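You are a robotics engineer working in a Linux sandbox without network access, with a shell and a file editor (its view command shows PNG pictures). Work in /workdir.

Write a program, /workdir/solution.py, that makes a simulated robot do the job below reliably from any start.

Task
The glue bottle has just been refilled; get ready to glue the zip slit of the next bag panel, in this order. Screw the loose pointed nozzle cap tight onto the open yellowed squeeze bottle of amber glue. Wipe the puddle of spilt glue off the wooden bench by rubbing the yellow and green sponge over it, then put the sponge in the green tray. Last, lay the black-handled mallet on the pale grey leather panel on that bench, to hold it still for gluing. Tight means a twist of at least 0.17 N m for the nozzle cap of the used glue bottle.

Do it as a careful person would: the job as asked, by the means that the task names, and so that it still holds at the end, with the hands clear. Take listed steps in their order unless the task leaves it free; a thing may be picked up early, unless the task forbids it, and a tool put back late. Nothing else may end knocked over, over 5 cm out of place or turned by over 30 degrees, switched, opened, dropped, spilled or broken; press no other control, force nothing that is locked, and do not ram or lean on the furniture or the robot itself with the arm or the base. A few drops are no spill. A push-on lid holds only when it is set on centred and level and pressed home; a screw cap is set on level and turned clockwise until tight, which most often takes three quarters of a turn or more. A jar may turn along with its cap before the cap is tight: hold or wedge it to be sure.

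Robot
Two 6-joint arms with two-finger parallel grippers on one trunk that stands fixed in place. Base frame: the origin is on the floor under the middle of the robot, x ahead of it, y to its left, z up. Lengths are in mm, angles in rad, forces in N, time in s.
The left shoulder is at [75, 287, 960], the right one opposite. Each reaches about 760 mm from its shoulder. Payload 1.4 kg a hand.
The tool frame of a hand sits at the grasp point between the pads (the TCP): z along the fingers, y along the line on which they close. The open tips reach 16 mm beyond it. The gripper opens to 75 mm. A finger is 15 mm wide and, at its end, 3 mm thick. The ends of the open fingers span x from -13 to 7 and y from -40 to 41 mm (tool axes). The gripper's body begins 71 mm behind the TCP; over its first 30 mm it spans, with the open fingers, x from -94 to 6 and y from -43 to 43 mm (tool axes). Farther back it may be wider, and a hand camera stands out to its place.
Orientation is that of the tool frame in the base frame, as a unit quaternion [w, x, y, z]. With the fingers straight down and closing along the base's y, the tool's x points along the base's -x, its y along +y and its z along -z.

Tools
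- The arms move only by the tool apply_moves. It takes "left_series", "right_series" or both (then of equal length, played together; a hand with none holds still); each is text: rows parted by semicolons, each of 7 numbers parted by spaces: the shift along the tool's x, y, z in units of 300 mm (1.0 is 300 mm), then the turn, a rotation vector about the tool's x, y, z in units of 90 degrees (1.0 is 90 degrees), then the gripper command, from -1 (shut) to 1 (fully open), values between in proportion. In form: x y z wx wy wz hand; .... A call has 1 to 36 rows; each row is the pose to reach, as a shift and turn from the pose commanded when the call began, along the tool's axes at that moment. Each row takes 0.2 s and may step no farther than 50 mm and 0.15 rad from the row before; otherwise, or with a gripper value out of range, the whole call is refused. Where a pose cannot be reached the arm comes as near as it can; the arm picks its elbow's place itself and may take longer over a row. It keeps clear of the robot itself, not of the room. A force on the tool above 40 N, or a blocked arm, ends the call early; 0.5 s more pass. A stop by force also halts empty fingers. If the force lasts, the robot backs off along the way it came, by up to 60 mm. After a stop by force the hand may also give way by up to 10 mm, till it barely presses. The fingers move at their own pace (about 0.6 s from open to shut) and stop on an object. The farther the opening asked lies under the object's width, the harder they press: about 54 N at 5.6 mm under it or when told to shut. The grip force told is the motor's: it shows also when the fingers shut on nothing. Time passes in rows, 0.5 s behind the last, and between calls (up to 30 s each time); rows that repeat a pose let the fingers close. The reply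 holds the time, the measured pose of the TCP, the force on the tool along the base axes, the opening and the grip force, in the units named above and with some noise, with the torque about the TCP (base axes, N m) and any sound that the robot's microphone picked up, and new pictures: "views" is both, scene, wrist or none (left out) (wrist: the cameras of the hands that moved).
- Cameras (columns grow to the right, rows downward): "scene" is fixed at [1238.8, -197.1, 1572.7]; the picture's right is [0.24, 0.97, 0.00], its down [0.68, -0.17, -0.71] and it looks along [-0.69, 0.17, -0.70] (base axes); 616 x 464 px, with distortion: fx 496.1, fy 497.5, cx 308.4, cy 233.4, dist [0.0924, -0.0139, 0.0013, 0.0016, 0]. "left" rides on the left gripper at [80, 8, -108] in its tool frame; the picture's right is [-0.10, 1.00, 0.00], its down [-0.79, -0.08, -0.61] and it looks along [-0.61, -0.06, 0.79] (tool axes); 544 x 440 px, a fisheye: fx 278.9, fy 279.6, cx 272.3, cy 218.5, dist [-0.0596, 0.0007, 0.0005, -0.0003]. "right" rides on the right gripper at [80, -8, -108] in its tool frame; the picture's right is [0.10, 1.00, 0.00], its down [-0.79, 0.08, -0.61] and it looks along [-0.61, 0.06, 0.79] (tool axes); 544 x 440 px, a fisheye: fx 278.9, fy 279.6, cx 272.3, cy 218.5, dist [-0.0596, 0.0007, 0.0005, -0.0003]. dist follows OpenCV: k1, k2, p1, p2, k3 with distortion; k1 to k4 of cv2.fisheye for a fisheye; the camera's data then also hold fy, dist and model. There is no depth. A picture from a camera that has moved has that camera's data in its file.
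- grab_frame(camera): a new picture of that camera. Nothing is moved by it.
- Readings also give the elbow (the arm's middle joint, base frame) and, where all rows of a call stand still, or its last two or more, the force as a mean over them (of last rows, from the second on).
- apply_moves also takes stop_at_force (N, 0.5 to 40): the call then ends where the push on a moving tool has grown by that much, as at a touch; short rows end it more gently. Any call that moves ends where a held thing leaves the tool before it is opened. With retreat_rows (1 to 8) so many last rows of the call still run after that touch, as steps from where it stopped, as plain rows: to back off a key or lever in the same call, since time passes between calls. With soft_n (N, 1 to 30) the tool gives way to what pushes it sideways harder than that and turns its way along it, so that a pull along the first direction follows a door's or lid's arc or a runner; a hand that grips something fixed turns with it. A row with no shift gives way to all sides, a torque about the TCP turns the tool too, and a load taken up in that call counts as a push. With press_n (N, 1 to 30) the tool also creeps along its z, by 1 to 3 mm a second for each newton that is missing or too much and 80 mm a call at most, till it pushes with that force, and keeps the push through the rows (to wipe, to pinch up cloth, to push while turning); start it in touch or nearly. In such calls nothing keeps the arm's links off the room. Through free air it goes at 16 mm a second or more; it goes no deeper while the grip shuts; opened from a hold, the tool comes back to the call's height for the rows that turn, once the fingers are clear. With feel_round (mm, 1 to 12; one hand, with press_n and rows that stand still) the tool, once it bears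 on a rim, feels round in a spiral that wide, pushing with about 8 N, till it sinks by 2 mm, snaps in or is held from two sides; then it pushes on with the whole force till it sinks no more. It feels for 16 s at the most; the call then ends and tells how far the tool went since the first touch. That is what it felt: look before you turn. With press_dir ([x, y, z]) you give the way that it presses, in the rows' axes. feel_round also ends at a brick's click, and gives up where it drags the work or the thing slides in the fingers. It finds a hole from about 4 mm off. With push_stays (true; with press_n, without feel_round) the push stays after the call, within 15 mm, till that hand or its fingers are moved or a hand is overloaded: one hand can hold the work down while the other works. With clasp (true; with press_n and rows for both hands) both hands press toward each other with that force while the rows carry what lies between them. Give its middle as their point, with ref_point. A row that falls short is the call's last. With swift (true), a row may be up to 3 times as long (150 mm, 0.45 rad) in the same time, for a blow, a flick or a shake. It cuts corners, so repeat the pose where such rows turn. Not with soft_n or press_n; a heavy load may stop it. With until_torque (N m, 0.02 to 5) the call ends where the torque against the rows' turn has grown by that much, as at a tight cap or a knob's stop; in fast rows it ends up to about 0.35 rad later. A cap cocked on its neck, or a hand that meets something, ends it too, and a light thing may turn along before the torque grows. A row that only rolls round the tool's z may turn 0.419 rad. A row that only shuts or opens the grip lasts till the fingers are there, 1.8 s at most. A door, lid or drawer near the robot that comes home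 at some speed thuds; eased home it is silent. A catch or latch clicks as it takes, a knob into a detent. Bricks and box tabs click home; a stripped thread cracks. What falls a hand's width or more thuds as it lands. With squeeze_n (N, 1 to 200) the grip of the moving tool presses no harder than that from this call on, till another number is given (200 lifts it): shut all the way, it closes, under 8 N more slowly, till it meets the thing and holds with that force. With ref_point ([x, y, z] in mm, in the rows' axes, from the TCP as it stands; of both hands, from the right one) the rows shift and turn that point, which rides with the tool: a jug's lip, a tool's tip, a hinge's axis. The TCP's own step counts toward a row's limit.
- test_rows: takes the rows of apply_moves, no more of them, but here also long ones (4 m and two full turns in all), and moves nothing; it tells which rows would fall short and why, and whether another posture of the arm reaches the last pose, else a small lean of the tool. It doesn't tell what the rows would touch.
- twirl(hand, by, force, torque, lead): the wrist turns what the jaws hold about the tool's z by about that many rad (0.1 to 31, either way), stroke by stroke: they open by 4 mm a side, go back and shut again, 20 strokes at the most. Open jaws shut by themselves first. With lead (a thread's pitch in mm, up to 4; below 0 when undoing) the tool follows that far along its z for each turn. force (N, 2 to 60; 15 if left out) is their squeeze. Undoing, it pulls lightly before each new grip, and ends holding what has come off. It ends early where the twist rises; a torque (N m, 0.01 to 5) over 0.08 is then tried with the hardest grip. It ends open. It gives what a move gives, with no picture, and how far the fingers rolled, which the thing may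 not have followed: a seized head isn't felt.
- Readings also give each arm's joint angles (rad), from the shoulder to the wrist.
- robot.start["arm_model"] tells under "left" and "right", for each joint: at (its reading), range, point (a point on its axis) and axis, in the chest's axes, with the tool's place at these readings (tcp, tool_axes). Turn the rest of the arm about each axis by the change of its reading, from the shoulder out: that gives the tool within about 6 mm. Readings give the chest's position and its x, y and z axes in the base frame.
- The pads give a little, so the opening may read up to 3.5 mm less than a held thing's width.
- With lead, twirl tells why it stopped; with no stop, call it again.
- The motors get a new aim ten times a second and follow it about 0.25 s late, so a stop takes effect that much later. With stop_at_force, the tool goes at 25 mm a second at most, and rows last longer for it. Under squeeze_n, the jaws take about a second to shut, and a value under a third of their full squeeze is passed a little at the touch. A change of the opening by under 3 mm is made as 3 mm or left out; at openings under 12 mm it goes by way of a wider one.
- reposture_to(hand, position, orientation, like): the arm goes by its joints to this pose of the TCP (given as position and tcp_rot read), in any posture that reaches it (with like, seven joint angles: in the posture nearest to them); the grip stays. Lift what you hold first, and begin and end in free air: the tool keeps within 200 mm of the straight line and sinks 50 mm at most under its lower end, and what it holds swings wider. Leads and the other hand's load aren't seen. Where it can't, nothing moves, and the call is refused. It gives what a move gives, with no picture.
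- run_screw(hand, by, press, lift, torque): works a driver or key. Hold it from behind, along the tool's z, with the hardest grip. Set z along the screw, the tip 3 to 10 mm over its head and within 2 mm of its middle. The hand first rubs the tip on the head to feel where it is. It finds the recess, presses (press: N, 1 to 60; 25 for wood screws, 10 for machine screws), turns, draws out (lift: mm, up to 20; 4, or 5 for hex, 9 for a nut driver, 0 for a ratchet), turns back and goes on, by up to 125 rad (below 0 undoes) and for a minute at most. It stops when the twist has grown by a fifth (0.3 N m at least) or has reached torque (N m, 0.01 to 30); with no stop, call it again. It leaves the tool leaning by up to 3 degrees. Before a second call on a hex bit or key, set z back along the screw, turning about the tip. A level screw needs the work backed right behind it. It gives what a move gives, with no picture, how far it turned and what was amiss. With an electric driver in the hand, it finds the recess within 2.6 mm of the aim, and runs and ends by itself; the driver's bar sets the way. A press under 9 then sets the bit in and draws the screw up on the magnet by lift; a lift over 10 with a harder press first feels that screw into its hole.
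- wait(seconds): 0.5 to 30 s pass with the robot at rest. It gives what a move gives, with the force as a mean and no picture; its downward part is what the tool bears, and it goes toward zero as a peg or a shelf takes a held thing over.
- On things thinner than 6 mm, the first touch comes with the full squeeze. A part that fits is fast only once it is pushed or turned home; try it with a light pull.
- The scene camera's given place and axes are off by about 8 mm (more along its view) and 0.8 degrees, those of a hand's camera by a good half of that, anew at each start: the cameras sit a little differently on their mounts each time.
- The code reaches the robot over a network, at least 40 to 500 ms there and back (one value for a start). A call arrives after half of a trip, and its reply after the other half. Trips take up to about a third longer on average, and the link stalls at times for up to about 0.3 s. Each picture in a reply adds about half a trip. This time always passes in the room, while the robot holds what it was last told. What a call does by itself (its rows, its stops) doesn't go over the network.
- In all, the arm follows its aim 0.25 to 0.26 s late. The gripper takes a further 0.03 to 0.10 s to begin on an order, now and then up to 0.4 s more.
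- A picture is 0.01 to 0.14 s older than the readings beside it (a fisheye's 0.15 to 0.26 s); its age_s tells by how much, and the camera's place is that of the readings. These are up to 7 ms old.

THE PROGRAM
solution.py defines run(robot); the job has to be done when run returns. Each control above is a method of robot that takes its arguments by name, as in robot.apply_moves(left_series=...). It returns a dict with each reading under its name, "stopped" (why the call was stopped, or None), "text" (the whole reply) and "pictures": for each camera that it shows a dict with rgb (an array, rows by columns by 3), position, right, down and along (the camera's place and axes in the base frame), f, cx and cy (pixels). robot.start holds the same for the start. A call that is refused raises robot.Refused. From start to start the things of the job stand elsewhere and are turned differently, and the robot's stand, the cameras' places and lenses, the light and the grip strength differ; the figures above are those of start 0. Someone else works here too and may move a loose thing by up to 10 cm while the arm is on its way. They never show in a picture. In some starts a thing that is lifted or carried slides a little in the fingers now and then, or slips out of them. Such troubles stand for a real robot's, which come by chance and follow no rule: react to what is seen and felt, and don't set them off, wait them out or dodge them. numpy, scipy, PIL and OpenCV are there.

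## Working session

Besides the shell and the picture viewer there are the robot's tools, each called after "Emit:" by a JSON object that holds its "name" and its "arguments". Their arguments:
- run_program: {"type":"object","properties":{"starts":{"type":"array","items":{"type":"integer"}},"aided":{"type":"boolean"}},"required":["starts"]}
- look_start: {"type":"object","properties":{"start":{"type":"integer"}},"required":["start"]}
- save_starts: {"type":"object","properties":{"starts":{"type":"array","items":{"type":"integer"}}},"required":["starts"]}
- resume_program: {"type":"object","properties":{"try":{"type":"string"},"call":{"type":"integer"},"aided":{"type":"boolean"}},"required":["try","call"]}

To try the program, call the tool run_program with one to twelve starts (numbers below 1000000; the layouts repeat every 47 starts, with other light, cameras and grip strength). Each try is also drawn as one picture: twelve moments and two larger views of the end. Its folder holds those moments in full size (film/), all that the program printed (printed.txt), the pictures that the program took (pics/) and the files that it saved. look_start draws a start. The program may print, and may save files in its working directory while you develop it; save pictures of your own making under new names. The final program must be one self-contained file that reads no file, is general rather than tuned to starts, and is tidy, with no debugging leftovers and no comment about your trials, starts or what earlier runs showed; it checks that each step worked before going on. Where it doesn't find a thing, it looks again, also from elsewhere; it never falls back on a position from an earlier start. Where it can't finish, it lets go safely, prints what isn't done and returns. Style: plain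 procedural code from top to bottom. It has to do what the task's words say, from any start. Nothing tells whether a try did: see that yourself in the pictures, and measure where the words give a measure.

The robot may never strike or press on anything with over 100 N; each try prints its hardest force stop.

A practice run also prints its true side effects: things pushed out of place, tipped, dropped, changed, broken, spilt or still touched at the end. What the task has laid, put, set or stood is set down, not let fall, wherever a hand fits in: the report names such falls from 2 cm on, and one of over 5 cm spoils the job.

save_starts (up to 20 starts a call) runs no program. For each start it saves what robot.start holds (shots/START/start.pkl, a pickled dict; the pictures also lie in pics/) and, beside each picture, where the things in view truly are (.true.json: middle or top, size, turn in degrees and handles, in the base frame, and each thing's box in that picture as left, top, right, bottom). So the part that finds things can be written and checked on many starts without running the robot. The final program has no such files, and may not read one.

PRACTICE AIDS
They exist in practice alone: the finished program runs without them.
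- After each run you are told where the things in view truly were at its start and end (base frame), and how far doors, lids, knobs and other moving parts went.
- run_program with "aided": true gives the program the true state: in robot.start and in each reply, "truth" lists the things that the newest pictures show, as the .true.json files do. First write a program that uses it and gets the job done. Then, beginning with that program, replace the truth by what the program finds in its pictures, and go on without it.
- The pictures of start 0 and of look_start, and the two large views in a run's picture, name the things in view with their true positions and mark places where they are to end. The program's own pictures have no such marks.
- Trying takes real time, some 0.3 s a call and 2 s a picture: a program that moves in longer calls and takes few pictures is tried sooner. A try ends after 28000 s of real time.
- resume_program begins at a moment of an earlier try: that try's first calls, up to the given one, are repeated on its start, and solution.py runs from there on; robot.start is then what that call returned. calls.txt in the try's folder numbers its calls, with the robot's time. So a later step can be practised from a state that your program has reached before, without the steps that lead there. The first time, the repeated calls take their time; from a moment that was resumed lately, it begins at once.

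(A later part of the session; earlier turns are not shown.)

```bash
cd /workdir && cat src/e_find.py src/f_plan.py
```

```text
# ---------------------------------------------------------------- finding the things

# Outlines of the turned things, as (height, long radius, short radius).
BOTTLE = np.array([(0, 27, 23.3), (5.5, 31.8, 27.6), (84.5, 32, 28.1), (89.5, 28.5, 24.8), (101, 15.3, 14.5),
                   (102.5, 12.5, 12.5), (118, 11.8, 11.8)])
CAP = np.array([(0, 15.8, 15.8), (15, 15.5, 15.5), (15.5, 6, 6), (23, 5.5, 5.5), (67, 2, 2)], float)


def contour(view, shape, foot, frame):
    """Points on the silhouette of a turned thing, their pixels, and the normals there."""
    eye = (view.p - foot) @ frame
    heights = np.union1d(shape[:, 0], np.arange(0, shape[-1, 0], 2.0))
    a, b = (np.interp(heights, shape[:, 0], shape[:, k]) for k in (1, 2))
    angle = np.arange(0, 2 * np.pi, 0.04)
    X = np.stack([np.outer(a, np.cos(angle)), np.outer(b, np.sin(angle)), np.outer(heights, angle ** 0)], -1)
    tangent = (np.roll(X, -1, 1) - np.roll(X, 1, 1)).reshape(-1, 3)
    X = X.reshape(-1, 3)
    slope = ((X[:, :2] - eye[:2]) / (X[:, 2:] - eye[2] + 1e-6)).astype(np.float32)
    rise = (heights - eye[2]).astype(np.float32)
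    keep = np.hypot((eye[0] + slope[:, :1] * rise) / a, (eye[1] + slope[:, 1:] * rise) / b).min(1) > 0.999
    X, tangent = X[keep] @ frame.T + foot, tangent[keep] @ frame.T
    uv = project(view, X)
    normal = unit((project(view, X + tangent) - project(view, X - tangent))[:, ::-1] * [1, -1])
    first = np.unique(np.round(uv / 2).astype(int), axis=0, return_index=True)[1]
    return X[first], uv[first], normal[first]


def edge_table(view, uv, normal, offsets):
    """How clearly the colour changes across each of these points, at each offset along its normal."""
    if not hasattr(view, "colour"):
        log = np.log(view.rgb.astype(np.float32) + 12)
        view.colour = cv2.GaussianBlur(np.dstack([log[..., 1], 2 * (log[..., 0] - log[..., 1]),
                                                  2 * (log[..., 1] - log[..., 2])]), (0, 0), 0.7)
    spots = uv[:, None] + normal[:, None] * offsets[:, None]
    across, along = normal[:, None], normal[:, None, ::-1] * [1, -1]
    change = sum(sample(view.colour, spots + across + s * along) - sample(view.colour, spots - across + s * along)
                 for s in (-1, 0, 1)) / 3
    strength = np.linalg.norm(change, axis=-1)
    return strength / (0.06 + cv2.dilate(strength.astype(np.float32), np.ones((1, 25), np.uint8)))


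def fit_round(views, shape, foot, reach, frame=np.eye(3), ways=np.eye(3)[:2], usable=None):
    """Shift a round thing along the given ways till its silhouettes lie on edges. Gives its foot and the fit, 0 to 1."""
    foot, offsets = np.array(foot, float), np.arange(-30, 30.01, 0.25)
    for span in (reach, min(reach, 2.0)):
        steps = np.linspace(-span, span, 33 if len(ways) < 3 else 17)
        shifts = np.array(list(itertools.product(steps, repeat=len(ways)))) @ ways
        total, count = 0, 0
        for view in views:
            X, uv, normal = contour(view, shape, foot, frame)
            keep = sample(np.ones(view.wood.shape, np.float32), uv) > 0.99
            if usable:
                keep &= usable(view, X, uv)
            X, uv, normal = X[keep], uv[keep], normal[keep]
            if len(X):
                rate = np.stack([((project(view, X + e) - uv) * normal).sum(1) for e in np.eye(3)])
                index = np.clip(np.round((shifts @ rate - offsets[0]) / 0.25), 0, len(offsets) - 1).astype(int)
                total = total + edge_table(view, uv, normal, offsets)[np.arange(len(X)), index].sum(1)
                count += len(X)
        if count < 20:
            return foot, 0.0
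        foot = foot + shifts[total.argmax()]
    return foot, total.max() / count


# How it looks from above: (colour, height, blocks that show it, width of the band round them that does not).
LOOKS = {"bottle": [("amber", height, [(0, 0, 30, 30, 30, 0)], 14) for height in (3, 25, 50, 75)],
         "cap": [("pale", 15, [(0, 0, 15, 15, 15, 0)], 14), ("other", 8, [(0, 0, 17, 17, 17, 0)], 14),
                 ("other", 36, [(0, 0, 3, 3, 3, 0)], 0)],
         "sponge": [("green", 28, BLOCKS["sponge"], 12)],
         "tray": [("green", 24, BLOCKS["tray"], 14)],
         "panel": [("pale", 4, BLOCKS["panel"], 14)],
         "mallet": [("other", 15, BLOCKS["mallet"], 12), ("dark", 13, BLOCKS["mallet"][2:], 10)]}
SYMMETRY = {"bottle": 0, "cap": 0, "sponge": np.pi, "tray": np.pi / 2, "panel": np.pi, "mallet": 2 * np.pi}


def sort_pixels(view):
    """Class the view's pixels by colour, and note which of them the robot does not hide."""
    red, yellow, light = view.red, view.yellow, view.light
    kinds = {"green": red < -0.35, "dark": (light < -0.9) & (red > -0.35), "glue": (red > 0.11) & (yellow > 0.28),
             "pale": (yellow < -0.12) & (red > -0.35) & (light > -0.7),
             "amber": (light + yellow.clip(None, 0) < -0.16) & (light > -1.25) & (red > -0.12) & (yellow < 0.25),
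             "other": (np.abs(red) > 0.09) | (np.abs(yellow) > 0.11) | (light < -0.45), "any": np.isfinite(light)}
    view.kinds = {kind: 2 * mask.astype(np.float32) - 1 for kind, mask in kinds.items()}
    rows, columns = np.indices(red.shape)
    view.free = (np.hypot(columns - view.cx, rows - view.cy) < (view.fx * 0.97 if view.fisheye else 1e4)).astype(np.float32)
    for arm in world.arms.values():
        q, hand = view.bodies[arm.name]
        balls = body_balls(arm, q + arm.bias, hand)
        X = (balls[:, :3] - view.p) @ view.R
        for uv, radius, far, ahead in zip(to_pixels(view, X), balls[:, 3], np.linalg.norm(X, axis=1), X[:, 2]):
            if far > radius + 30 and ahead > 0:
                cv2.circle(view.free, (int(uv[0]), int(uv[1])), int(view.fx * (radius + 3) / far + 3), 0, -1)
    return view


def votes(views, kind, xy, height):
    """How far the views agree, -1 to 1, that these places at that height show that colour; 0 where none sees."""
    X = at(xy, height).astype(np.float32)
    total, weights = 0, 0.03
    for view in views:
        uv = project(view, X)
        pixel = ((X - view.p.astype(np.float32)) ** 2).sum(-1) / (view.fx * float(view.p[2] - BENCH - height))
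        weight = sample(view.free, uv) / (1 + (pixel / 2) ** 2)
        total, weights = total + weight * sample(view.kinds[kind], uv), weights + weight
    return total / weights


def lattice(middle, half, cell):
    x, y = (np.arange(-(h // cell), h // cell + 1) * cell for h in np.broadcast_to(half, 2))
    return (np.stack(np.meshgrid(x, y, indexing="ij"), -1) + middle).astype(np.float32)


def stencil(xy, blocks, band):
    """Weights that sum to 1 in size: above 0 on the blocks, below 0 in the band round them."""
    d = outside(xy, blocks).min(-1)
    inner, outer = np.clip(0.5 - d / 2, 0, 1), np.clip(0.5 + d / 2, 0, 1) * (d < band) * (band > 0)
    return ((inner / inner.sum() - outer / (outer.sum() + 1e-6)) / (2 if band else 1)).astype(np.float32)


def candidates(name, views, middle, half, count):
    """The places and turns at which the views look most like the thing, with how well they do, best first."""
    size = max(np.hypot(abs(b[0]) + b[2], b[3]) for b in BLOCKS[name]) + 16
    cell = 2.0 if size < 70 else 4.0
    xy, own = lattice(middle, half + size, cell), lattice(0, size, cell)
    layers = [votes(views, kind, xy, height) for kind, height, _, _ in LOOKS[name]]
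    yaws = np.arange(0, SYMMETRY[name] + 1e-3, 14 / size)
    scores = np.array([sum(cv2.filter2D(layer, -1, stencil(spin(own, -yaw), *look[2:]), borderType=cv2.BORDER_CONSTANT)
                           for layer, look in zip(layers, LOOKS[name])) for yaw in yaws]) / len(layers)
    best = np.where((np.abs(xy - middle) <= half).all(-1), scores.max(0), -1)
    found = []
    for _ in range(count):
        i, j = np.unravel_index(best.argmax(), best.shape)
        yaw = yaws[scores[:, i, j].argmax()]
        seen = np.mean([(votes(views, "any", xy[i, j] + own, look[1]) * np.abs(stencil(spin(own, -yaw), *look[2:]))).sum()
                        for look in LOOKS[name]])
        found.append(SimpleNamespace(name=name, xy=xy[i, j].astype(float), yaw=yaw, base=0.0, fit=1.0, seen=seen,
                                     score=best[i, j] / (0.3 + 0.7 * seen)))
        best[np.linalg.norm(xy - xy[i, j], axis=-1) < 30] = -1
    return found


def fit_flat(thing, views):
    """Refine the place and turn of a low thing till its outline lies on the edges of its colours."""
    own = lattice(0, 150, 2.0).reshape(-1, 2)
    parts = []
    for kind, height, blocks, band in LOOKS[thing.name]:
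        layer = cv2.GaussianBlur(votes(views, kind, lattice(thing.xy, 170, 1.0), height), (0, 0), 1.2)
        d = outside(own, blocks).min(-1)
        parts.append((layer, own[np.abs(d) < 6], -np.tanh(d[np.abs(d) < 6])))

    def misfit(x):
        return -sum((sample(layer, (spin(xy, thing.yaw + x[2] / 60) + x[:2] + 170)[:, ::-1]) * sign).mean()
                    for layer, xy, sign in parts)

    x = minimize(misfit, np.zeros(3), method="Nelder-Mead",
                 options=dict(initial_simplex=np.vstack([np.zeros(3), 3 * np.eye(3)]), xatol=0.1, fatol=1e-3)).x
    thing.xy, thing.yaw = thing.xy + x[:2], thing.yaw + x[2] / 60


def unhidden(view, X, uv):
    return sample(view.free, uv) > 0.5


def fit_upright(thing, views):
    """Refine the place of the cap or the bottle, and the oval bottle's turn, by their silhouettes."""
    views = sorted(views, key=lambda view: np.linalg.norm(view.p - at(thing.xy, 0)) / view.fx)[:3]
    shape, foot, oval = (CAP if thing.name == "cap" else BOTTLE), at(thing.xy, thing.base), 0.0
    for reach, turns in ((20, [0]), (6, (0, 60, 120)), (2.5, (0, -30, 30, -15, 15))):
        yaws = oval + np.radians(turns if thing.name == "bottle" else [0])
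        fits = [(*fit_round(views, shape, foot, reach, turn(yaw * UP), usable=unhidden), yaw) for yaw in yaws]
        foot, thing.fit, oval = max(fits, key=lambda fit: fit[1])
    thing.xy = foot[:2]


# ---------------------------------------------------------------- keeping track of the things

LEAST = {"bottle": 0.25, "cap": 0.5, "sponge": 0.55, "tray": 0.6, "panel": 0.62, "mallet": 0.36}   # score of a find
WHOLE_BENCH = np.array([600, -50]), np.array([330, 600])      # its middle and half its size


def find(name, views, middle, half):
    """The thing as the views show it within half of a place, or None."""
    flat = SYMMETRY[name] > 0
    found = [thing for thing in candidates(name, views, middle, half, 1 if flat else 3) if thing.score > LEAST[name]]
    for thing in found:
        (fit_flat if flat else fit_upright)(thing, views)
    return max((thing for thing in found if thing.fit > 0.55), key=lambda thing: thing.score + thing.fit, default=None)


def refind(name, views, trifle=0.0):
    """Bring a thing's place up to date unless the change is a trifle. Tells the change in mm, or None if not seen."""
    old = world.things[name]
    new = find(name, views, old.xy, 130)
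    if not new:
        return None
    twist = wrapped(new.yaw - old.yaw, SYMMETRY[name] or 2 * np.pi)
    change = np.linalg.norm(new.xy - old.xy) + 60 * abs(twist)
    if change > trifle:
        old.xy, old.yaw = new.xy, old.yaw + twist
        if name == "bottle" and capped():
            world.things["cap"].xy = new.xy
    return change


def capped():
    return "cap" in world.things and world.things["cap"].base > 50


def check_on(name, views):
    """Find a thing again, and any other that has been moved. Tells the largest change in mm."""
    changes = {other: refind(other, views, 0 if other == name else 25)
               for other, thing in world.things.items() if other == name or not thing.base}
    if changes[name] is None:
        raise Trouble(f"the {name} is not where it was")
    return max(change for other, change in changes.items() if other == name or (change or 0) > 25)


def glue_shown(views, xy):
    """The views' votes for glue at these places, without what the amber bottle hides."""
    views = copy.deepcopy(views)
    for view in views:
        for height in range(10, 110, 10):
            X = at(world.things["bottle"].xy, height)
            radius = view.fx * 38 / np.linalg.norm(X - view.p)
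            cv2.circle(view.free, tuple(int(c) for c in project(view, X)), int(radius), 0, -1)
    return votes(views, "glue", xy, 0)


def find_puddle(views):
    """Places 2 mm apart that cover the largest patch of glue on the bench, or None."""
    xy = lattice(*WHOLE_BENCH, 2.0)
    mask = cv2.morphologyEx((glue_shown(views, xy) > 0.2).astype(np.uint8), cv2.MORPH_OPEN, np.ones((3, 3), np.uint8))
    count, labels, stats, _ = cv2.connectedComponentsWithStats(cv2.morphologyEx(mask, cv2.MORPH_CLOSE, np.ones((7, 7), np.uint8)))
    if count < 2 or stats[1:, cv2.CC_STAT_AREA].max() < 300:
        return None
    return xy[labels == 1 + stats[1:, cv2.CC_STAT_AREA].argmax()]


def take_stock(views):
    """Search the whole bench for everything that has not been put in its place yet."""
    for name in BLOCKS:
        if name not in world.things or not world.things[name].base:
            thing = find(name, views, *WHOLE_BENCH)
            if thing:
                world.things[name] = thing
    if capped():
        world.things["cap"].xy = world.things["bottle"].xy
    if world.glue is None and "bottle" in world.things:
        world.glue = find_puddle(views)


def look_round():
    """Look over the whole bench again from all lookouts."""
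    views = []
    for arm in world.arms.values():
        for index in range(3):
            go_to_lookout(arm, index)
            views.append(look(arm))
    take_stock([view for view in views if view.located] + [look_from_scene()])


def known(name):
    if name not in world.things:
        raise Trouble(f"the {name} has not been found")
    return world.things[name]


# ---------------------------------------------------------------- choosing grasps and places

CAP_FOOT = 106.0                   # height of the screwed-on cap's lower edge
TRAY_FLOOR, PANEL_TOP = 3.0, 3.0


def make_place(xy, yaw=0.0, base=0.0, cost=0.0):
    return SimpleNamespace(xy=np.array(xy, float), yaw=yaw, base=base, cost=cost)


def make_grasp(name, spot, R, width, floor, cost=0.0):
    """A tool pose in a thing's own frame: pads round the spot, opened to width, tips that far over its foot."""
    tips = np.array([(x, y, 16) for x in (-13, 7) for y in (-width / 2, width / 2)]) @ R.T
    along = (spot[2] - floor + tips[:, 2].min() + 3 * R[2, 0]) / R[2, 2]
    return SimpleNamespace(name=name, p=spot - R @ [-3, 0, along], R=R, width=width, cost=cost)


def tilted(yaw, lean, roll=0):
    """Hand axes from degrees: leaning along the hand's body, and rolled sideways about that line."""
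    return turn(np.radians(roll) * np.r_[heading(np.radians(yaw)), 0]) @ hand_axes(np.radians(yaw), np.radians(lean))


def raised(p, R, height):
    """A pose raised by height. A leaning hand also draws back as it rises, which keeps it within reach."""
    return p + height * UP - max(0, height - 20) * R[:, 2] * [1, 1, 0] * (R[2, 2] > -0.95), R


def pose_for(grasp, place, height=0.0):
    """The tool's pose with the grasped thing at a place, or raised over it."""
    Z = turn(place.yaw * UP)
    return raised(at(place.xy, place.base) + Z @ grasp.p, Z @ grasp.R, height)


def facing(grasp, xy, yaw, base=0.0, cost=0.0):
    """The place for a held thing at which the hand's body points toward yaw."""
    return make_place(xy, yaw - direction(-grasp.R[:, 0]), base, cost)


def cheapest(options, extra_cost):
    """The option with the least sum of its own cost and a further one that takes time to work out, and that sum."""
    best, least = None, np.inf
    for option in sorted(options, key=lambda option: option.cost):
        if option.cost >= least:
            break
        cost = option.cost + extra_cost(option)
        if cost < least:
            best, least = option, cost
    return best, least


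def tightness(gap):
    """What a small clearance costs."""
    return max(0.0, 22 - gap) / 5 if gap > 5 else np.inf


def pick_cost(arm, grasp, place):
    poses = [pose_for(grasp, place, height) for height in (20, 70, 45, 0)]
    return tightness(room(arm, poses, hand_balls(arm, grasp.width), (grasp.name, "bench")))


def put_cost(arm, grasp, place, onto=None):
    poses = [pose_for(grasp, place, height) for height in (20, 70, 45, 0)]
    return tightness(room(arm, poses, hand_balls(arm, grasp.width, grasp), (grasp.name, "bench", onto)))


def cap_grasp(yaw, lean, cost=0.0):
    return make_grasp("cap", np.array([0, 0, 10]), tilted(yaw, lean), 46, 2, cost)


def bodies_round_cap(arm, lean):
    """The yaws at which the hand could turn the cap, clockwise, each with the arm's balls or None if out of reach."""
    grasp, hand, bottle = cap_grasp(0, lean), hand_balls(arm, 40), known("bottle")
    bodies = []
    for yaw in bearing(arm, bottle.xy) + np.radians(np.arange(100, -125, -10)):
        low, high = (joints_for(arm, *pose_for(grasp, make_place(bottle.xy, yaw, CAP_FOOT), h)) for h in (0, 34))
        bodies.append((yaw, None if low is None or high is None else body_balls(arm, low, hand)))
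    return bodies


def longest_stroke(bodies, others):
    """The first yaw and the sweep of the longest clockwise stroke that keeps clear of the other arm's balls."""
    best = (0.0, 0.0)
    for clear, run in itertools.groupby(bodies, lambda body: body[1] is not None and gap_between(body[1], others) > 4):
        yaws = [yaw for yaw, _ in run]
        if clear and yaws[0] - yaws[-1] > best[1]:
            best = (yaws[0], yaws[0] - yaws[-1])
    return best


def best_stroke(bodies_by_lean, others):
    """The cost, the hand's lean, the first yaw and the sweep of the best stroke."""
    return min((lean / 8 + 2 / sweep if sweep > 0.3 else np.inf, lean, yaw, sweep)
               for lean, bodies in bodies_by_lean.items() for yaw, sweep in [longest_stroke(bodies, others)])


def best_hold(left, right):
    """A grasp round the bottle's body, from the side, that leaves the other hand room to turn the cap."""
    bottle = known("bottle")
    bodies = {lean: bodies_round_cap(right, lean) for lean in (0, 8, 15, 32)}
    toward = np.degrees(bearing(left, bottle.xy))
    grasps = [SimpleNamespace(name="bottle", p=[0, 0, 80] - R @ [0, 0, 15], R=R, width=75, cost=abs(skew) / 40)
              for skew in range(-40, 41, 10) for R in [tilted(toward + skew, 78)]]

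    def extra_cost(grasp):
        cost = pick_cost(left, grasp, bottle)
        if cost < np.inf:
            held = body_balls(left, joints_for(left, *pose_for(grasp, bottle)), hand_balls(left, 60))
            cost += best_stroke(bodies, held + [0, 0, 0, 3.5, 0])[0]
        return cost

    return cheapest(grasps, extra_cost)[0]


def sponge_grasps(rolls):
    return [make_grasp("sponge", np.array([0, 0, 20]), tilted(yaw, lean, roll), 75, 10 - abs(roll) / 4,
                       abs(lean - 24) / 12 + abs(roll) / 10)
            for yaw, lean, roll in itertools.product((0, 180), (12, 20, 28, 36, 44), rolls)]


def wiping_lanes(arm, grasp, yaw):
    """Side-to-side lanes over the glue, as far as there is room for them, and the share of the glue they cover."""
    glue, hand = spin(world.glue, -yaw), hand_balls(arm, 40, grasp)
    near, far = glue[:, 0].min() + 28, glue[:, 0].max() - 28
    lanes, covered = [], np.zeros(len(glue), bool)
    for ahead in np.linspace(near, far, int((far - near) / 45) + 2) if far > near else [(near + far) / 2]:
        band = np.abs(glue[:, 0] - ahead) < 40
        if not band.any():
            continue
        across = np.arange(glue[band, 1].min() - 6, glue[band, 1].max() + 13, 6)
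        places = [(side, facing(grasp, spin([ahead, side], yaw), yaw)) for side in across]
        runs = itertools.groupby(places, lambda spot: room(arm, [pose_for(grasp, spot[1], 10)], hand, ("bench",)) > 6
                                 and room(arm, [pose_for(grasp, spot[1])], hand, ("bench", "panel")) > 6)
        run = max((list(run) for clear, run in runs if clear), key=len, default=[])
        if len(run) > 2:
            lanes.append([place for _, place in run])
            covered |= band & (glue[:, 1] > run[0][0] - 26) & (glue[:, 1] < run[-1][0] + 26)
    return lanes, covered.mean()


def best_wipe(arm, grasp):
    """The lanes that cover most of the glue, and the share that they cover."""
    best = ([], 0.0)
    for skew in (0, -20, 20, -40, 40):
        lanes, share = wiping_lanes(arm, grasp, bearing(arm, world.glue.mean(0)) + np.radians(skew))
        if share > best[1]:
            best = (lanes, share)
        if share == 1:
            break
    return best


def best_spot_in_tray(arm, grasp):
    tray = known("tray")
    spots = [facing(grasp, tray.xy, bearing(arm, tray.xy) + np.radians(skew), TRAY_FLOOR, abs(skew) / 30)
             for skew in range(-90, 91, 15)]
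    return cheapest(spots, lambda spot: put_cost(arm, grasp, spot, "tray"))


def mallet_lifts():
    """Grasps on the shaft, near the centre of mass."""
    return [make_grasp("mallet", np.array([s, 0, 14.5]), tilted(yaw, lean), 44, 3, lean / 30 + abs(s + 52) / 12)
            for yaw, lean, s in itertools.product((0, 180), (12, 20, 28, 35, 41, 46), (-52, -35, -68))]


def mallet_slides():
    """Grasps that will do for sliding the mallet: anywhere along it, or on either half of its head."""
    grasps = []
    for side, lean in itertools.product((-1, 1), (10, 20, 28, 36, 43, 50, 53)):
        grasps += [make_grasp("mallet", np.array([s, 0, 14.0]), tilted(90 + 90 * side, lean, roll), 44, 3,
                              lean / 30 + abs(s + 55) / 80 + abs(roll) / 10)
                   for s, roll in itertools.product((-72, -45, -15, 25, 60, 95), (0, -16, 16))]
        grasps.append(make_grasp("mallet", np.array([-109, -side * 25, 15.5]), tilted(90 * side, lean), 54, 3, 1 + lean / 30))
    return grasps


def best_rest_on_panel(arm, grasp):
    """A place for the mallet with head and handle both on the panel, rather on the near side of its slit."""
    panel = known("panel")
    near = heading(wrapped(panel.yaw + np.pi / 2, np.pi) + np.pi)
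    rests = [make_place(panel.xy + 22 * heading(yaw) + shift * near, yaw, PANEL_TOP, abs(skew) / 15 + abs(shift - 12) / 20)
             for skew, shift, flip in itertools.product((0, -12, 12, -24, 24, -36, 36), (12, 0, 24), (0, np.pi))
             for yaw in [panel.yaw + flip + np.radians(skew)]]
    return cheapest(rests, lambda rest: put_cost(arm, grasp, rest, "panel"))


def slide_path(start, end, step):
    n = int((np.linalg.norm(end.xy - start.xy) + 150 * abs(end.yaw - start.yaw)) / step) + 1
    return [make_place(start.xy + (end.xy - start.xy) * k / n, start.yaw + (end.yaw - start.yaw) * k / n)
            for k in range(1, n + 1)]


def well_on_bench(name, place):
    front_edge = MAP_X[np.argmax((world.weight > 0).mean(1) > 0.25)]
    return min(place.xy[0] + spin(block[:2], place.yaw)[0] - max(block[2:4]) for block in BLOCKS[name]) > front_edge + 10


def best_slide(arm, lifts, slides):
    """A grasp for sliding a thing, and where to, so that one of the lifts can take it there or it at least gets nearer."""
    thing = known(lifts[0].name)
    slides = [grasp for grasp in slides if pick_cost(arm, grasp, thing) < np.inf]
    inward = bearing(arm, thing.xy) + np.pi
    shifts = [np.zeros(2)] + [far * heading(inward + np.radians(a)) for far in (50, 100, 160) for a in (0, -35, 35, -70, 70)]
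    ends = [make_place(thing.xy + shift, thing.yaw + np.radians(twist), 0, np.linalg.norm(shift) / 80 + abs(twist) / 40)
            for shift, twist in itertools.product(shifts, range(-80, 81, 20)) if twist or shift.any()]

    def slide_cost(grasp, end):
        poses = [pose_for(grasp, place) for place in slide_path(thing, end, 40)[::-1]] + [pose_for(grasp, end, 45)]
        return tightness(room(arm, poses, hand_balls(arm, grasp.width, grasp), (grasp.name, "bench")))

    def extra_cost(end):
        lift = cheapest(lifts, lambda grasp: pick_cost(arm, grasp, end))[1]
        end.grasp, slide = cheapest(slides, lambda grasp: slide_cost(grasp, end))
        return slide + min(2 * lift, 30 + np.linalg.norm(end.xy - arm.points[0, :2]) / 20)

    del world.things[thing.name]
    end = cheapest([end for end in ends if well_on_bench(thing.name, end)], extra_cost)[0]
    world.things[thing.name] = thing
    return end
```

```bash
cd /workdir && cat src/g_steps.py
```

```text
# ---------------------------------------------------------------- taking and putting

# The squeeze in N for each thing, and the least and most opening in mm that tell it is properly held.
GRIPS = {"cap": (60, 27.5, 34), "bottle": (20, 50, 68), "sponge": (15, 22, 62), "mallet": (200, 9, 34)}
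MALLET_WEIGHT = 4.0


def look_for(arm, name):
    """Look with the hand's camera and the scene's for a thing. Tells how much has changed round the hand, in mm."""
    view = look(arm)
    return check_on(name, [view, look_from_scene()] if view.located else [view])


def lower(arm, grasp, place, heights):
    """Steer down over a place, unless something stops the hand. Tells by how many mm the tool ends over its goal."""
    before = np.inf
    for height in heights:
        steer(arm, *pose_for(grasp, place, height))
        above = tool_pose(arm)[0][2] - pose_for(grasp, place, height)[0][2]
        if above > max(8, before + 3):
            break
        before = above
    return tool_pose(arm)[0][2] - pose_for(grasp, place)[0][2]


def rise(arm, height=70):
    """Draw the hand straight up out of where it is, as far as the arm reaches."""
    poses = [raised(*tool_pose(arm), h) for h in (8, 20, 32, 45, 70) if h <= height]
    poses = list(itertools.takewhile(lambda pose: joints_for(arm, *pose, 0.02) is not None, poses))
    if poses:
        drive(arm, poses)


def holds(arm, name):
    return GRIPS[name][1] <= opening(arm) <= GRIPS[name][2]


def shut_on(arm, grasp):
    """Close the fingers on a thing, which from then on counts as part of the hand."""
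    set_grip(arm, 0, GRIPS[grasp.name][0])
    arm.load, arm.source = grasp, world.things.pop(grasp.name)
    if not holds(arm, grasp.name):
        let_go(arm, arm.source)
        raise Trouble(f"the fingers did not close properly on the {grasp.name}")


def take(arm, name, choose):
    """Grasp a thing as choose() says, looking again on the way down in case it has been moved."""
    for _ in range(4):
        thing, grasp = known(name), choose()
        if not grasp:
            raise Trouble(f"the {arm.name} hand has no way to grasp the {name}")
        set_grip(arm, grasp.width)
        travel(arm, *pose_for(grasp, thing, 70))
        if look_for(arm, name) > 25 or pick_cost(arm, grasp, thing) == np.inf:
            continue
        lower(arm, grasp, thing, (55, 42))
        if look_for(arm, name) > 15:
            rise(arm, 32)
            continue
        if lower(arm, grasp, thing, (30, 20, 10, 4, 0, 0)) > 4:
            raise Trouble(f"the fingers met something on the way down to the {name}")
        return shut_on(arm, grasp)
    raise Trouble(f"the {name} does not stay where it was seen")


def held_place(arm):
    """Where the held thing is, going by the tool's pose."""
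    p, R = tool_pose(arm)
    Z = R @ arm.load.R.T
    foot = p - Z @ arm.load.p
    return make_place(foot[:2], direction(Z[:, 0]), foot[2] - BENCH)


def let_go(arm, place):
    """Open the fingers on a thing that stands at a place."""
    grasp, arm.load, arm.burden = arm.load, None, 0.0
    world.things[grasp.name] = SimpleNamespace(name=grasp.name, xy=place.xy, yaw=place.yaw, base=place.base)
    set_grip(arm, grasp.width)


def check_hold(arm):
    if not holds(arm, arm.load.name):
        raise Trouble(f"the {arm.load.name} has slipped in the fingers")


def set_down(arm, place):
    """Lower the held thing from over a place till it rests there, let go and draw back."""
    if lower(arm, arm.load, place, (50, 35, 20, 10, 4, 1)) > 20:
        raise Trouble(f"the {arm.load.name} met something on the way down")
    arm.burden = 0.0
    drive(arm, [pose_for(arm.load, place)], press=1)
    now = held_place(arm)
    let_go(arm, make_place(now.xy, now.yaw, place.base))
    rise(arm)


def carry_over(arm, onto, choose):
    """Bring the held thing over the place that choose() gives on another thing, which may get moved meanwhile."""
    for _ in range(4):
        place = choose()
        if not place:
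            raise Trouble(f"the {arm.load.name} cannot be brought to the {onto}")
        travel(arm, *pose_for(arm.load, place, 70))
        check_hold(arm)
        if look_for(arm, onto) < 15:
            return choose() or place
    raise Trouble(f"the {onto} does not stay where it was seen")


def slide_nearer(arm, lifts, slides):
    """Slide a thing over the bench to where it is easier to lift."""
    name, plan = lifts[0].name, SimpleNamespace(end=None)

    def choose():
        plan.end = best_slide(arm, lifts, slides)
        return plan.end and plan.end.grasp

    take(arm, name, choose)
    drive(arm, [pose_for(arm.load, place) for place in slide_path(arm.source, plan.end, 12)], step=12)
    steer(arm, *pose_for(arm.load, plan.end))
    now = held_place(arm)
    let_go(arm, make_place(now.xy, now.yaw))
    rise(arm)
    look_for(arm, name)


def pick_up(arm, lifts, slides):
    """Take a thing by the best of the lifts, after sliding it nearer if none is good where it lies."""
    name = lifts[0].name

    def best():
        return cheapest(lifts, lambda grasp: pick_cost(arm, grasp, known(name)))

    for _ in range(3):
        if best()[1] < lifts[0].cost + 4:
            break
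        slide_nearer(arm, lifts, slides)
    take(arm, name, lambda: best()[0])


def usable(grasps, later_cost):
    """The grasps that can go on to do what is needed, with the cost of that added, best first."""
    for grasp in grasps:
        grasp.cost += later_cost(grasp)
    grasps = sorted((grasp for grasp in grasps if grasp.cost < np.inf), key=lambda grasp: grasp.cost)
    if not grasps:
        raise Trouble("no grasp reaches the place where the thing is needed")
    return [grasp for grasp in grasps if grasp.cost < grasps[0].cost + 5]


# ---------------------------------------------------------------- the cap

def cap_in_hand(arm, view):
    """Where a view from the hand shows the held cap's foot, in the tool's frame, and how well it fits."""
    p, R = view.p - view.R @ arm.lens_R.T @ arm.lens_p, view.R @ arm.lens_R.T
    frame = R @ arm.load.R.T
    foot, fit = fit_round([view], CAP, p - frame @ arm.load.p, 6, frame, frame.T[:2])
    return (foot - p) @ R, fit


def cap_on_bottle(views):
    """The foot of the cap that the views show on the bottle's neck, or None."""
    foot, fit = fit_round(views, CAP, at(known("bottle").xy, CAP_FOOT + 3), 8, ways=np.eye(3), usable=unhidden)
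    return foot if fit > 0.5 else None


def set_cap_on():
    """Put the cap on the bottle's neck and give it a first turn."""
    arm = world.arms["right"]
    if capped():
        return
    bodies = {lean: bodies_round_cap(arm, lean) for lean in (14, 24, 32)}
    cost, lean, _, _ = best_stroke(bodies, other_balls(arm))
    if cost == np.inf:
        raise Trouble("the bottle is out of reach")
    toward = np.degrees(bearing(arm, known("cap").xy))
    grasps = [cap_grasp(toward + skew, lean, abs(skew) / 40) for skew in range(-105, 106, 15)]
    take(arm, "cap", lambda: cheapest(grasps, lambda grasp: pick_cost(arm, grasp, known("cap")))[0])
    grasp = arm.load
    gripped = cap_in_hand(arm, snap(arm))[0]
    grasp.p = -grasp.R @ gripped
    rise(arm)
    for _ in range(4):
        first, sweep = longest_stroke(bodies_round_cap(arm, lean), other_balls(arm))
        if sweep < 0.3:
            raise Trouble("the bottle is out of reach")
        travel(arm, *pose_for(grasp, facing(grasp, known("bottle").xy, first, CAP_FOOT), 34))
        check_hold(arm)
        if look_for(arm, "bottle") < 15:
            break
    lower(arm, grasp, facing(grasp, known("bottle").xy, first, CAP_FOOT), (30, 26))
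    view = look(arm)
    foot, fit = cap_in_hand(arm, view)
    if np.linalg.norm(foot - gripped) > 2 or (refind("bottle", [view]) or 0) > 8:
        raise Trouble("the cap has slid in the fingers, or the bottle has moved")
    neck = facing(grasp, known("bottle").xy, first, CAP_FOOT)
    seat = lower(arm, grasp, neck, (22, 18, 15, 12, 8, 4, 2))
    if seat > 9:
        rise(arm, 20)
        raise Trouble("the cap did not go over the neck")
    turns = [make_place(neck.xy, neck.yaw - angle, CAP_FOOT + seat) for angle in np.arange(0, min(sweep, 3.3), 0.1)]
    drive(arm, [pose_for(grasp, turns[0])], press=12)
    drive(arm, [pose_for(grasp, place) for place in turns[1:]], press=12)
    drive(arm, [pose_for(grasp, turns[-1], -1)])
    let_go(arm, make_place(neck.xy, 0, CAP_FOOT))
    rise(arm, 45)
    foot = cap_on_bottle([look(arm), look_from_scene()])
    if foot is None:
        del world.things["cap"]
        raise Trouble("the cap is not on the bottle")


def hold_bottle(arm, other):
    """Grasp the bottle's body from the side. The camera cannot see the bench from there, so it looks from above first."""
    bottle = known("bottle")
    set_grip(arm, 75)
    for _ in range(4):
        grasp = best_hold(arm, other)
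        if not grasp:
            raise Trouble("the left hand has no way to hold the bottle")
        yaw = direction(grasp.R[:, 2])
        poses = [(at(bottle.xy - back * heading(yaw), 190), hand_axes(yaw, np.radians(50))) for back in (150, 190, 230, 270)]
        travel(arm, *next((pose for pose in poses if joints_for(arm, *pose) is not None), poses[-1]))
        if look_for(arm, "bottle") < 15:
            break
    travel(arm, *pose_for(grasp, bottle, 70))
    lower(arm, grasp, bottle, (55, 42))
    foot = cap_on_bottle([sort_pixels(snap(arm)), look_from_scene()])
    if foot is None:
        raise Trouble("the bottle is not where it was")
    bottle.xy = world.things["cap"].xy = foot[:2]
    if lower(arm, grasp, bottle, (30, 20, 12, 5, 0, 0)) > 6:
        raise Trouble("the fingers met something on the way down to the bottle")
    set_grip(arm, 0, GRIPS["bottle"][0])
    if not holds(arm, "bottle"):
        raise Trouble("the fingers did not close properly on the bottle")


def read_twist(arm):
    """The torque against a clockwise turn, as the motors tell it."""
    return world.read[arm.name + "_torque"][2]


def tighten_cap():
    """Hold the bottle with the left hand and turn the cap, stroke by stroke, till it resists well over 0.17 N m."""
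    left, arm = world.arms["left"], world.arms["right"]
    set_cap_on()
    go_to_lookout(arm)
    hold_bottle(left, arm)
    bottle = world.things["bottle"]
    cost, lean, first, sweep = best_stroke({lean: bodies_round_cap(arm, lean) for lean in (0, 8, 15, 32)}, other_balls(arm))
    if cost == np.inf:
        raise Trouble("there is no room to turn the cap")
    grasp, sweep = cap_grasp(0, lean), min(sweep, 1.7)

    def pose(angle, height=0.0):
        return pose_for(grasp, make_place(world.things["cap"].xy, first - angle, CAP_FOOT), height)

    set_grip(arm, grasp.width)
    travel(arm, *pose(0, 34))
    foot = cap_on_bottle([look(arm), look_from_scene()])
    if foot is None:
        del world.things["cap"]
        raise Trouble("the cap is not on the bottle")
    bottle.xy = world.things["cap"].xy = foot[:2]
    lower(arm, grasp, make_place(foot[:2], first, CAP_FOOT), (24, 14, 6, 0, 0))
    idle = []
    for angle in np.linspace(0, sweep, 5)[1:]:
        drive(arm, [pose(a) for a in np.linspace(angle - sweep / 4, angle, 4)[1:]])
        idle.append(read_twist(arm))
    angle, turned, twist = sweep, 0.0, 0.0
    while twist < 0.25:
        if angle > sweep - 0.04:
            if turned > 4 * np.pi:
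                raise Trouble("the cap turns without getting tight")
            drive(arm, [pose(angle)])
            set_grip(arm, 40)
            drive(arm, [pose(a) for a in np.linspace(angle, 0, int(angle / 0.12) + 2)[1:]])
            steer(arm, *pose(0))
            set_grip(arm, 0, GRIPS["cap"][0])
            if not holds(arm, "cap"):
                raise Trouble("the fingers did not close properly on the cap")
            angle = 0.0
        step = min(0.3 if twist < 0.06 else 0.12 if twist < 0.15 else 0.05, sweep - angle)
        drive(arm, [pose(a) for a in np.linspace(angle, angle + step, 2 + int(step / 0.11))[1:]], press=5)
        angle, turned = angle + step, turned + step
        idle.append(read_twist(arm))
        twist = idle[-1] - np.median(idle)
    drive(arm, [tool_pose(arm)])
    set_grip(arm, grasp.width)
    rise(arm, 32)
    set_grip(left, 75)
    foot = cap_on_bottle([look(arm), look_from_scene()])
    go_to_lookout(arm)
    rise(left)
    go_to_lookout(left, 0)
    if foot is None or foot[2] > BENCH + CAP_FOOT + 4:
        raise Trouble("the cap does not sit fully down on the bottle")


# ---------------------------------------------------------------- the spill and the sponge

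def hold_sponge(arm, later_cost):
    if not arm.load:
        known("sponge")
        pick_up(arm, usable(sponge_grasps([0]), later_cost), sponge_grasps((0, -12, 12, -24, 24)))
        rise(arm)
        check_hold(arm)


def rub(arm, lanes):
    """Press the sponge on the bench and rub it to and fro along each lane."""
    grasp = arm.load
    start = lanes[0][len(lanes[0]) // 2]
    travel(arm, *pose_for(grasp, start, 70))
    check_hold(arm)
    lower(arm, grasp, start, (45, 20, 8, 0))
    for lane in lanes:
        middle = len(lane) // 2
        for stretch in (lane[middle::-1], lane, lane[:middle - 1:-1]):
            drive(arm, [pose_for(grasp, place) for place in stretch], press=4, rub=2)
            p, R = pose_for(grasp, stretch[-1])
            for _ in range(2):
                if np.linalg.norm((tool_pose(arm)[0] - p)[:2]) > 4:
                    steer(arm, np.r_[p[:2], tool_pose(arm)[0][2]], R)
    rise(arm)


def glue_left(arm):
    """The places of the puddle that still show glue, seen with the sponge drawn out of the way."""
    go_to_lookout(arm, 0)
    view = look(arm)
    shown = glue_shown([view] * view.located + [look_from_scene()], world.puddle)
    left = world.puddle[shown > 0.1]
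    return left[(cdist(left, left) < 4.5).sum(1) > 4]


def wipe_spill():
    """Rub the sponge over the glue till the cameras show none."""
    arm = world.arms["left"]
    if world.glue is None:
        raise Trouble("the puddle has not been found")
    if not hasattr(world, "puddle"):
        world.puddle = world.glue
    shares = {}

    def later_cost(grasp):
        lean = round(grasp.R[2, 2], 2)
        if lean not in shares:
            shares[lean] = best_wipe(arm, grasp)[1]
        return 40 * (1 - shares[lean]) + best_spot_in_tray(arm, grasp)[1]

    for _ in range(4):
        if not len(world.glue):
            return
        hold_sponge(arm, later_cost)
        lanes = best_wipe(arm, arm.load)[0]
        if not lanes:
            break
        rub(arm, lanes)
        world.glue = glue_left(arm)
    if len(world.glue) > 0.02 * len(world.puddle):
        raise Trouble("some glue is still on the bench")


def store_sponge():
    """Set the sponge down in the middle of the tray."""
    arm = world.arms["left"]
    hold_sponge(arm, lambda grasp: best_spot_in_tray(arm, grasp)[1])
    set_down(arm, carry_over(arm, "tray", lambda: best_spot_in_tray(arm, arm.load)[0]))
    look(arm), look_from_scene()
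    go_to_lookout(arm)


# ---------------------------------------------------------------- the mallet

def lay_mallet():
    """Lay the mallet along the panel."""
    arm = world.arms["right"]
    known("mallet")
    pick_up(arm, usable(mallet_lifts(), lambda grasp: best_rest_on_panel(arm, grasp)[1]), mallet_slides())
    arm.burden = MALLET_WEIGHT
    rise(arm)
    check_hold(arm)
    set_down(arm, carry_over(arm, "panel", lambda: best_rest_on_panel(arm, arm.load)[0]))
    look(arm), look_from_scene()
    go_to_lookout(arm, 1)
    look(arm), look_from_scene()
    go_to_lookout(arm)


# ---------------------------------------------------------------- the job

def free_hands():
    """Put back what the hands still hold, open them and draw them clear."""
    for arm in reversed(world.arms.values()):
        if arm.load and opening(arm) < 5:
            arm.load, arm.burden = None, 0.0
        if arm.load:
            rise(arm, 20)
            travel(arm, *pose_for(arm.load, arm.source, 70))
            set_down(arm, arm.source)
        else:
            set_grip(arm, min(75, max(46, opening(arm) + 16)))
            rise(arm, 45)
        go_to_lookout(arm)


def attempt(step):
    """Do a step. If it goes wrong, free the hands, look where everything is now and begin it again."""
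    for tries_left in range(4, -1, -1):
        try:
            return step()
        except (Trouble, world.robot.Refused) as trouble:
            print(f"{trouble}; " + ("trying again" if tries_left else "giving up"))
            free_hands()
            if not tries_left:
                raise
            look_round()


def run(robot):
    world.robot = robot
    steps = [(tighten_cap, "screwing the cap tight"), (wipe_spill, "wiping up the glue"),
             (store_sponge, "putting the sponge in the tray"), (lay_mallet, "laying the mallet on the panel")]
    try:
        take_stock(survey())
        while steps:
            attempt(steps[0][0])
            steps.pop(0)
        print("Done: cap tight, spill wiped, sponge in the tray, mallet on the panel.")
    except (Trouble, robot.Refused) as trouble:
        print(f"Stopped because {trouble}. Not done: {', '.join(text for _, text in steps)}.")
```

```bash
cd /workdir && cat src/dev.py src/devrun.py && cat tmp/off.py tmp/lay.py tmp/v.py tmp/o.sh && cat tmp/t37.py && ls runs | tail -20
```

```text
# ---- dev
import pickle, time as _t
np.set_printoptions(precision=2,suppress=True,linewidth=170)
CALLS=[]; VIEWS=[]
class Spy:
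    def __init__(s,r): s.r=r; s.start=r.start; s.Refused=r.Refused
    def __getattr__(s,n):
        f=getattr(s.r,n)
        def g(**k):
            o=f(**k); CALLS.append((n,k,o)); return o
        return g
_mv=make_view
def make_view(p,n):
    v=_mv(p,n); v.call=len(CALLS); v.told=(v.p,v.R); VIEWS.append(v); return v
def dump():
    keep=('name','rgb','p','R','fx','fy','cx','cy','dist','fisheye','located','q','call','support','told','bodies')
    pickle.dump(dict(start=world.robot.start,calls=CALLS,views=[{k:getattr(v,k) for k in keep if hasattr(v,k)} for v in VIEWS],arms=world.arms,looks=globals().get("LOOKS_LOG"),grain=world.grain,weight=world.weight),open('log.pkl','wb'))
def thing(name):
    return [t for t in world.robot.start['truth'] if t['name'].startswith(name) and 'centre' in t][0]
def deg(R,R0=None): return np.degrees(rotvec(R@(FINGERS_DOWN if R0 is None else R0).T))
def tr(name):
    return [t for t in world.read['truth'] if t['name'].startswith(name) and 'centre' in t]
def st(arm,tag='',name=None):
    p,R=tool_pose(arm); r=world.read; n=arm.name
    print(len(CALLS),tag,(p-[0,0,760]).round(1),'z',R[:,2].round(2),'op',r[n+'_opening'],'F',r[n+'_wrist_force'],'T',r[n+'_torque'],*[(t['centre'],t.get('yaw'),t.get('tilt')) for t in (tr(name) if name else [])])
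import traceback, functools
NAMES=dict(bottle='used',cap='nozz',sponge='spon',tray='tray',panel='top pan',mallet='two')
TRUTH={}
def tru(n):
    for r in [world.robot.start]+[c[2] for c in CALLS][::-1][:0]: pass
    for r in [c[2] for c in CALLS[::-1]]+[world.robot.start]:
        for t in r.get('truth',[]):
            if t['name'].startswith(NAMES[n]) and 'centre' in t: return '%s y%s t%s'%([int(c) for c in t['centre']],t.get('yaw'),t.get('tilt'))
    return ''
def say(*a): print('[%d]'%len(CALLS),*a,flush=True)
def fmt(x):
    if isinstance(x,SimpleNamespace):
        if hasattr(x,'bias'): return x.name
        if hasattr(x,'width'): return 'G(%s p%s z%s c%.1f)'%(x.name,x.p.round(0),x.R[:,2].round(2),x.cost)
        if hasattr(x,'xy'): return 'P(%s %.0f b%.0f%s)'%(x.xy.round(1),np.degrees(x.yaw),x.base,' s%.2f f%.2f v%.2f'%(x.score,x.fit,x.seen) if hasattr(x,'score') else '')
        return 'view(%s,%s)'%(x.name,x.located)
    if isinstance(x,(list,tuple)): return '['+', '.join(fmt(y) for y in x[:5])+']'
    if isinstance(x,np.ndarray): return str(x.round(1)) if x.size<7 else 'arr%d'%len(x)
    if isinstance(x,float): return '%.2f'%x
    if callable(x) or isinstance(x,dict): return '.'
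    return str(x)
def spy(name,extra=None,args=True):
    f=globals()[name]
    def g(*a,**k):
        t=_t.process_time(); r=f(*a,**k); t=_t.process_time()-t
        say(name,' '.join(fmt(x) for x in a) if args else '','->',fmt(r),extra(*a) if extra else '','%.1fs'%t if t>1.5 else ''); return r
    globals()[name]=g
def armstate(arm,*a):
    p,R=tool_pose(arm); r=world.read; n=arm.name
    return 'tcp%s op%s F%s'%((p-[0,0,760]).round(1),r[n+'_opening'],r[n+'_wrist_force'])
_find=find; LOOKS_LOG=[]
def find(name,views,middle,half):
    r=_find(name,views,middle,half); LOOKS_LOG.append((len(CALLS),name,[v.call for v in views],np.array(middle),half,r and dict(vars(r)))); return r
def check_extra(name,views):
    l=[x for x in LOOKS_LOG if x[0]==len(CALLS)]
    return ' '.join('%s:%s'%(x[1][:3],'-' if x[5] is None else '%.2f/%.2f'%(x[5]['score'],x[5]['fit'])) for x in l)+' now '+fmt(world.things[name])+' true '+tru(name)
spy('check_on',check_extra); spy('lower',lambda arm,g,*a:armstate(arm)+' '+tru(g.name)); spy('shut_on',lambda arm,g:armstate(arm)+' '+tru(g.name))
spy('take_stock',lambda v:' '.join(n+fmt(t)+' true '+tru(n)+'\n' for n,t in world.things.items())+fmt(world.glue),False)
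for n in ('cap_in_hand','cap_on_bottle','best_hold','best_slide','glue_left','usable','refind'):
    if n!='refind': spy(n,(lambda *a:tru('cap')) if n.startswith('cap') else None,False)
spy('read_twist',lambda arm:'yaw %.0f '%np.degrees(direction(-tool_pose(arm)[1][:,0]))+armstate(arm)+tru('cap')+tru('bottle'),False)
spy('let_go',lambda arm,p:armstate(arm)); spy('rub',armstate,False); spy('check_hold',lambda arm:armstate(arm)+tru(arm.load.name))
_fu=fit_upright
def fit_upright(t,views):
    xy=t.xy.copy(); _fu(t,views)
    if not views[0].located: say('fit_upright',t.name,t.xy-xy,t.fit,tru(t.name))
_lb=learn_bias
def learn_bias(arm,view):
    p,R=tool_pose(arm); _lb(arm,view)
    if world.things: say('   bias',arm.name,pose_gap(*tool_pose(arm),p,R).round(1),view.support)
spy('hold_bottle',lambda arm,o:armstate(arm)+tru('bottle'))
_route=route
def route(arm,start,goal,hand):
    r=_route(arm,start,goal,hand); say('route',arm.name,(chain(arm,goal)[0]-[0,0,760]).round(0),'lift %.2f gap %.0f'%(goal[1]-r[0][-2][1] if len(r[0])>1 else 0,r[1])); return r
import os
_print=print; OUT=open('out.txt','w')
def print(*a,**k):
    _print(*a,file=OUT,flush=True)
    if not str(a[0]).startswith('['): _print(*a)
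_run=run
def run(robot):
    t=_t.process_time()
    try: _run(Spy(robot))
    except Exception: print(traceback.format_exc()[-900:])
    finally:
        say('cpu %.0f'%(_t.process_time()-t),'pictures',len(VIEWS),'time',world.read['time_s']); dump()
import pickle,sys,glob,numpy as np,cv2
np.set_printoptions(precision=2,suppress=True,linewidth=170)
for f in sorted(glob.glob('/workdir/src/[a-g]_*.py')): exec(compile(open(f).read(),f,'exec'))
def loadlog(d):
    L=pickle.load(open(f'/workdir/runs/{d}/log.pkl','rb')); V=[]
    for v in L['views']:
        pic=dict(rgb=v['rgb'],position=v['p'],right=v['R'][:,0],down=v['R'][:,1],along=v['R'][:,2],f=v['fx'],fy=v['fy'],cx=v['cx'],cy=v['cy'],dist=v['dist'],model='fisheye' if v['fisheye'] else 'radial')
        w=make_view(pic,v['name'])
        for k in v:
            if k!='rgb': setattr(w,k,v[k])
        V.append(w)
    L['V']=V; L['by']={v.call:v for v in V if v.call>0}; L['scene']=[v for v in V if v.name=='scene'][0]
    return L
def ring(xy,r,h,n=60):
    a=np.linspace(0,2*np.pi,n); return at(np.asarray(xy)+r*np.c_[np.cos(a),np.sin(a)],h)
def crop(v,X,half,size=450,curves=(),gain=1):
    c=project(v,np.array(X,float)); s=size/(2*half)
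    M=np.array([[s,0,size/2-s*c[0]],[0,s,size/2-s*c[1]]],np.float32)
    im=cv2.warpAffine(v.rgb[:,:,::-1].copy(),M,(size,size),flags=cv2.INTER_CUBIC)
    if gain!=1: im=np.clip((im.astype(np.float32)-np.median(im,(0,1)))*gain+128,0,255).astype(np.uint8)
    for cu in curves:
        for u in project(v,cu)@M[:,:2].T+M[:,2]: cv2.circle(im,(int(u[0]*8),int(u[1]*8)),8,(255,0,0),-1,cv2.LINE_AA,3)
    cv2.putText(im,f'{v.name} {v.call}',(4,14),0,0.5,(0,0,255),1)
    return im
def grid(ims,n,f='/workdir/tmp/m.png'):
    ims=list(ims)
    while len(ims)%n: ims.append(ims[0]*0)
    cv2.imwrite(f,np.vstack([np.hstack(ims[i:i+n]) for i in range(0,len(ims),n)]))
def truth(L,name):
    return [t for t in L['start']['truth'] if t['name'].startswith(name) and 'centre' in t][0]
def state(L,call):
    world.read.update(L['start'])
    for c in L['calls'][:call]: world.read.update(c[2])
    world.arms=L['arms']
def bodies(L):
    for v in L['V']:
        if not hasattr(v,'bodies'):
            state(L,v.call); v.bodies={a.name:(read_joints(a),hand_balls(a,opening(a))) for a in world.arms.values()}
    state(L,len(L['calls']))
exec(open('/workdir/tmp/off.py').read())
import time
sys.path.insert(0,'/workdir/tmp'); import kin
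def tr(i,n):
    for k in (i,i+47):
        if k>59: break
        for c in ('scene','left','right'):
            for t in kin.truth(k,c):
                if t['name'].startswith(n) and 'centre' in t: return t
def axis(t):
    c=np.array(t['corners'])[:,:2]; return direction(max([c[1]-c[0],c[2]-c[1]],key=np.linalg.norm))
def mk(n,xy,yaw): return SimpleNamespace(name=n,xy=np.array(xy[:2],float),yaw=yaw,base=0.0)
def layout(i):
    st=kin.load(i); world.read.update(st); world.arms={n:make_arm(n,st) for n in ('left','right')}
    T={}
    T['bottle']=mk('bottle',tr(i,'used')['centre'],0); T['cap']=mk('cap',tr(i,'nozz')['centre'],0)
    T['sponge']=mk('sponge',tr(i,'spon')['centre'],axis(tr(i,'spon'))); T['panel']=mk('panel',tr(i,'top pan')['centre'],np.radians(71))
    t=tr(i,'tray'); T['tray']=mk('tray',t['centre'],np.radians(t['yaw'])) if t else mk('tray',[560,400],0)
    T['mallet']=mk('mallet',tr(i,'two')['centre'],np.radians(tr(i,'two')['yaw']-90))
    world.things=T; return T
def park():
    for a in world.arms.values():
        x,y,yaw,lean=LOOKOUTS[a.name][-1]; q=joints_for(a,at([x,y],235),hand_axes(np.radians(yaw),np.radians(lean)))
        j=np.zeros(7); j[JOINTS]=q; world.read[a.name+'_joint angles']=j
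exec(open('/workdir/tmp/off.py').read())
L=loadlog(sys.argv[1]); ims=[]
for c in sys.argv[2:]:
    v=L['by'][int(c)]; im=cv2.resize(v.rgb[:,:,::-1],(544,440)); cv2.putText(im,f'{v.name} {v.call}',(4,14),0,0.5,(0,0,255),1); ims.append(im)
grid(ims,min(3,len(ims)))
cut -c1-${4:-200} /workdir/runs/$1/out.txt | grep -v "bias\|route" | sed 's/ G([^)]*)//; s/ s0\.[0-9]* f[01]\.[0-9]* v0\.[0-9]*//; s/yNone tNone//; s/\[view(\([a-z]*\),True), view(scene,True)\]//' | awk '/read_twist/{printf "%s ",$4; next}{print}' | sed -n "${2:-1},${3:-1000}p"
exec(open('/workdir/tmp/off.py').read())
BLOCKS['s2']=BLOCKS['sponge']; LOOKS['s2']=[('shade',31,BLOCKS['sponge'],16)]; SYMMETRY['s2']=np.pi
BLOCKS['m2']=BLOCKS['mallet']; LOOKS['m2']=[('shade',15,BLOCKS['mallet'],10)]; SYMMETRY['m2']=2*np.pi
for d in ('024_start3','025_start4','025_start27'):
    L=loadlog(d); V=L['V']; state(L,len(L['calls']))
    t={x['name'][:4]:x for c in L['calls'][-40:] for x in c[2].get('truth',[]) if 'centre' in x}
    for v in V[2:]:
        sort_pixels(v); v.kinds['shade']=np.clip(-v.light*1.5-1,-1,1).astype(np.float32)
    def show(n,vs,xy,half):
        C=candidates(n,vs,np.array(xy[:2]),half,2); c=C[0]; fit_flat(c,vs); print('  ',n,[v.call for v in vs],(c.xy-xy[:2]).round(0),'%.0f'%np.degrees(c.yaw),'%.2f %.2f'%(c.score,C[1].score))
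    print(d,t['two-']['yaw']-90)
    for vs in (V[-4:-2],V[-2:]):
        for n in ('mallet','m2'): show(n,vs,t['two-']['centre'],130)
        show('panel',vs,t['top ']['centre'],130)
    show('m2',V[3:9]+V[-1:][:0],truth(L,'two')['centre'],130)
    k=[i for i,v in enumerate(V) if v.name=='left'][-1]
    show('s2',V[k:k+2],t['spon']['centre'],60); show('s2',V[k+1:k+2],t['spon']['centre'],60); show('s2',V[3:9],t['spon']['centre'],60);  show('s2',V[k-2:k],t['spon']['centre'],60); show('tray',V[k:k+2],t['tray']['centre'],60)
    print(np.percentile(sample(V[k].light,project(V[k],at(lattice(np.array(t['spon']['centre'][:2]),12,2.),31))),[10,50,90]),np.percentile(sample(V[k].light,project(V[k],at(lattice(np.array(t['spon']['centre'][:2]),60,2.),3))),[50,70,90]))
016_start95
016_start96
016_start97
016_start98
016_start99
017_start0
018_start0
019_start3
020_start39
020_start5
021_start3
022_start3
023_start3
024_start3
025_start0
025_start10
025_start2
025_start27
025_start4
025_start5
```

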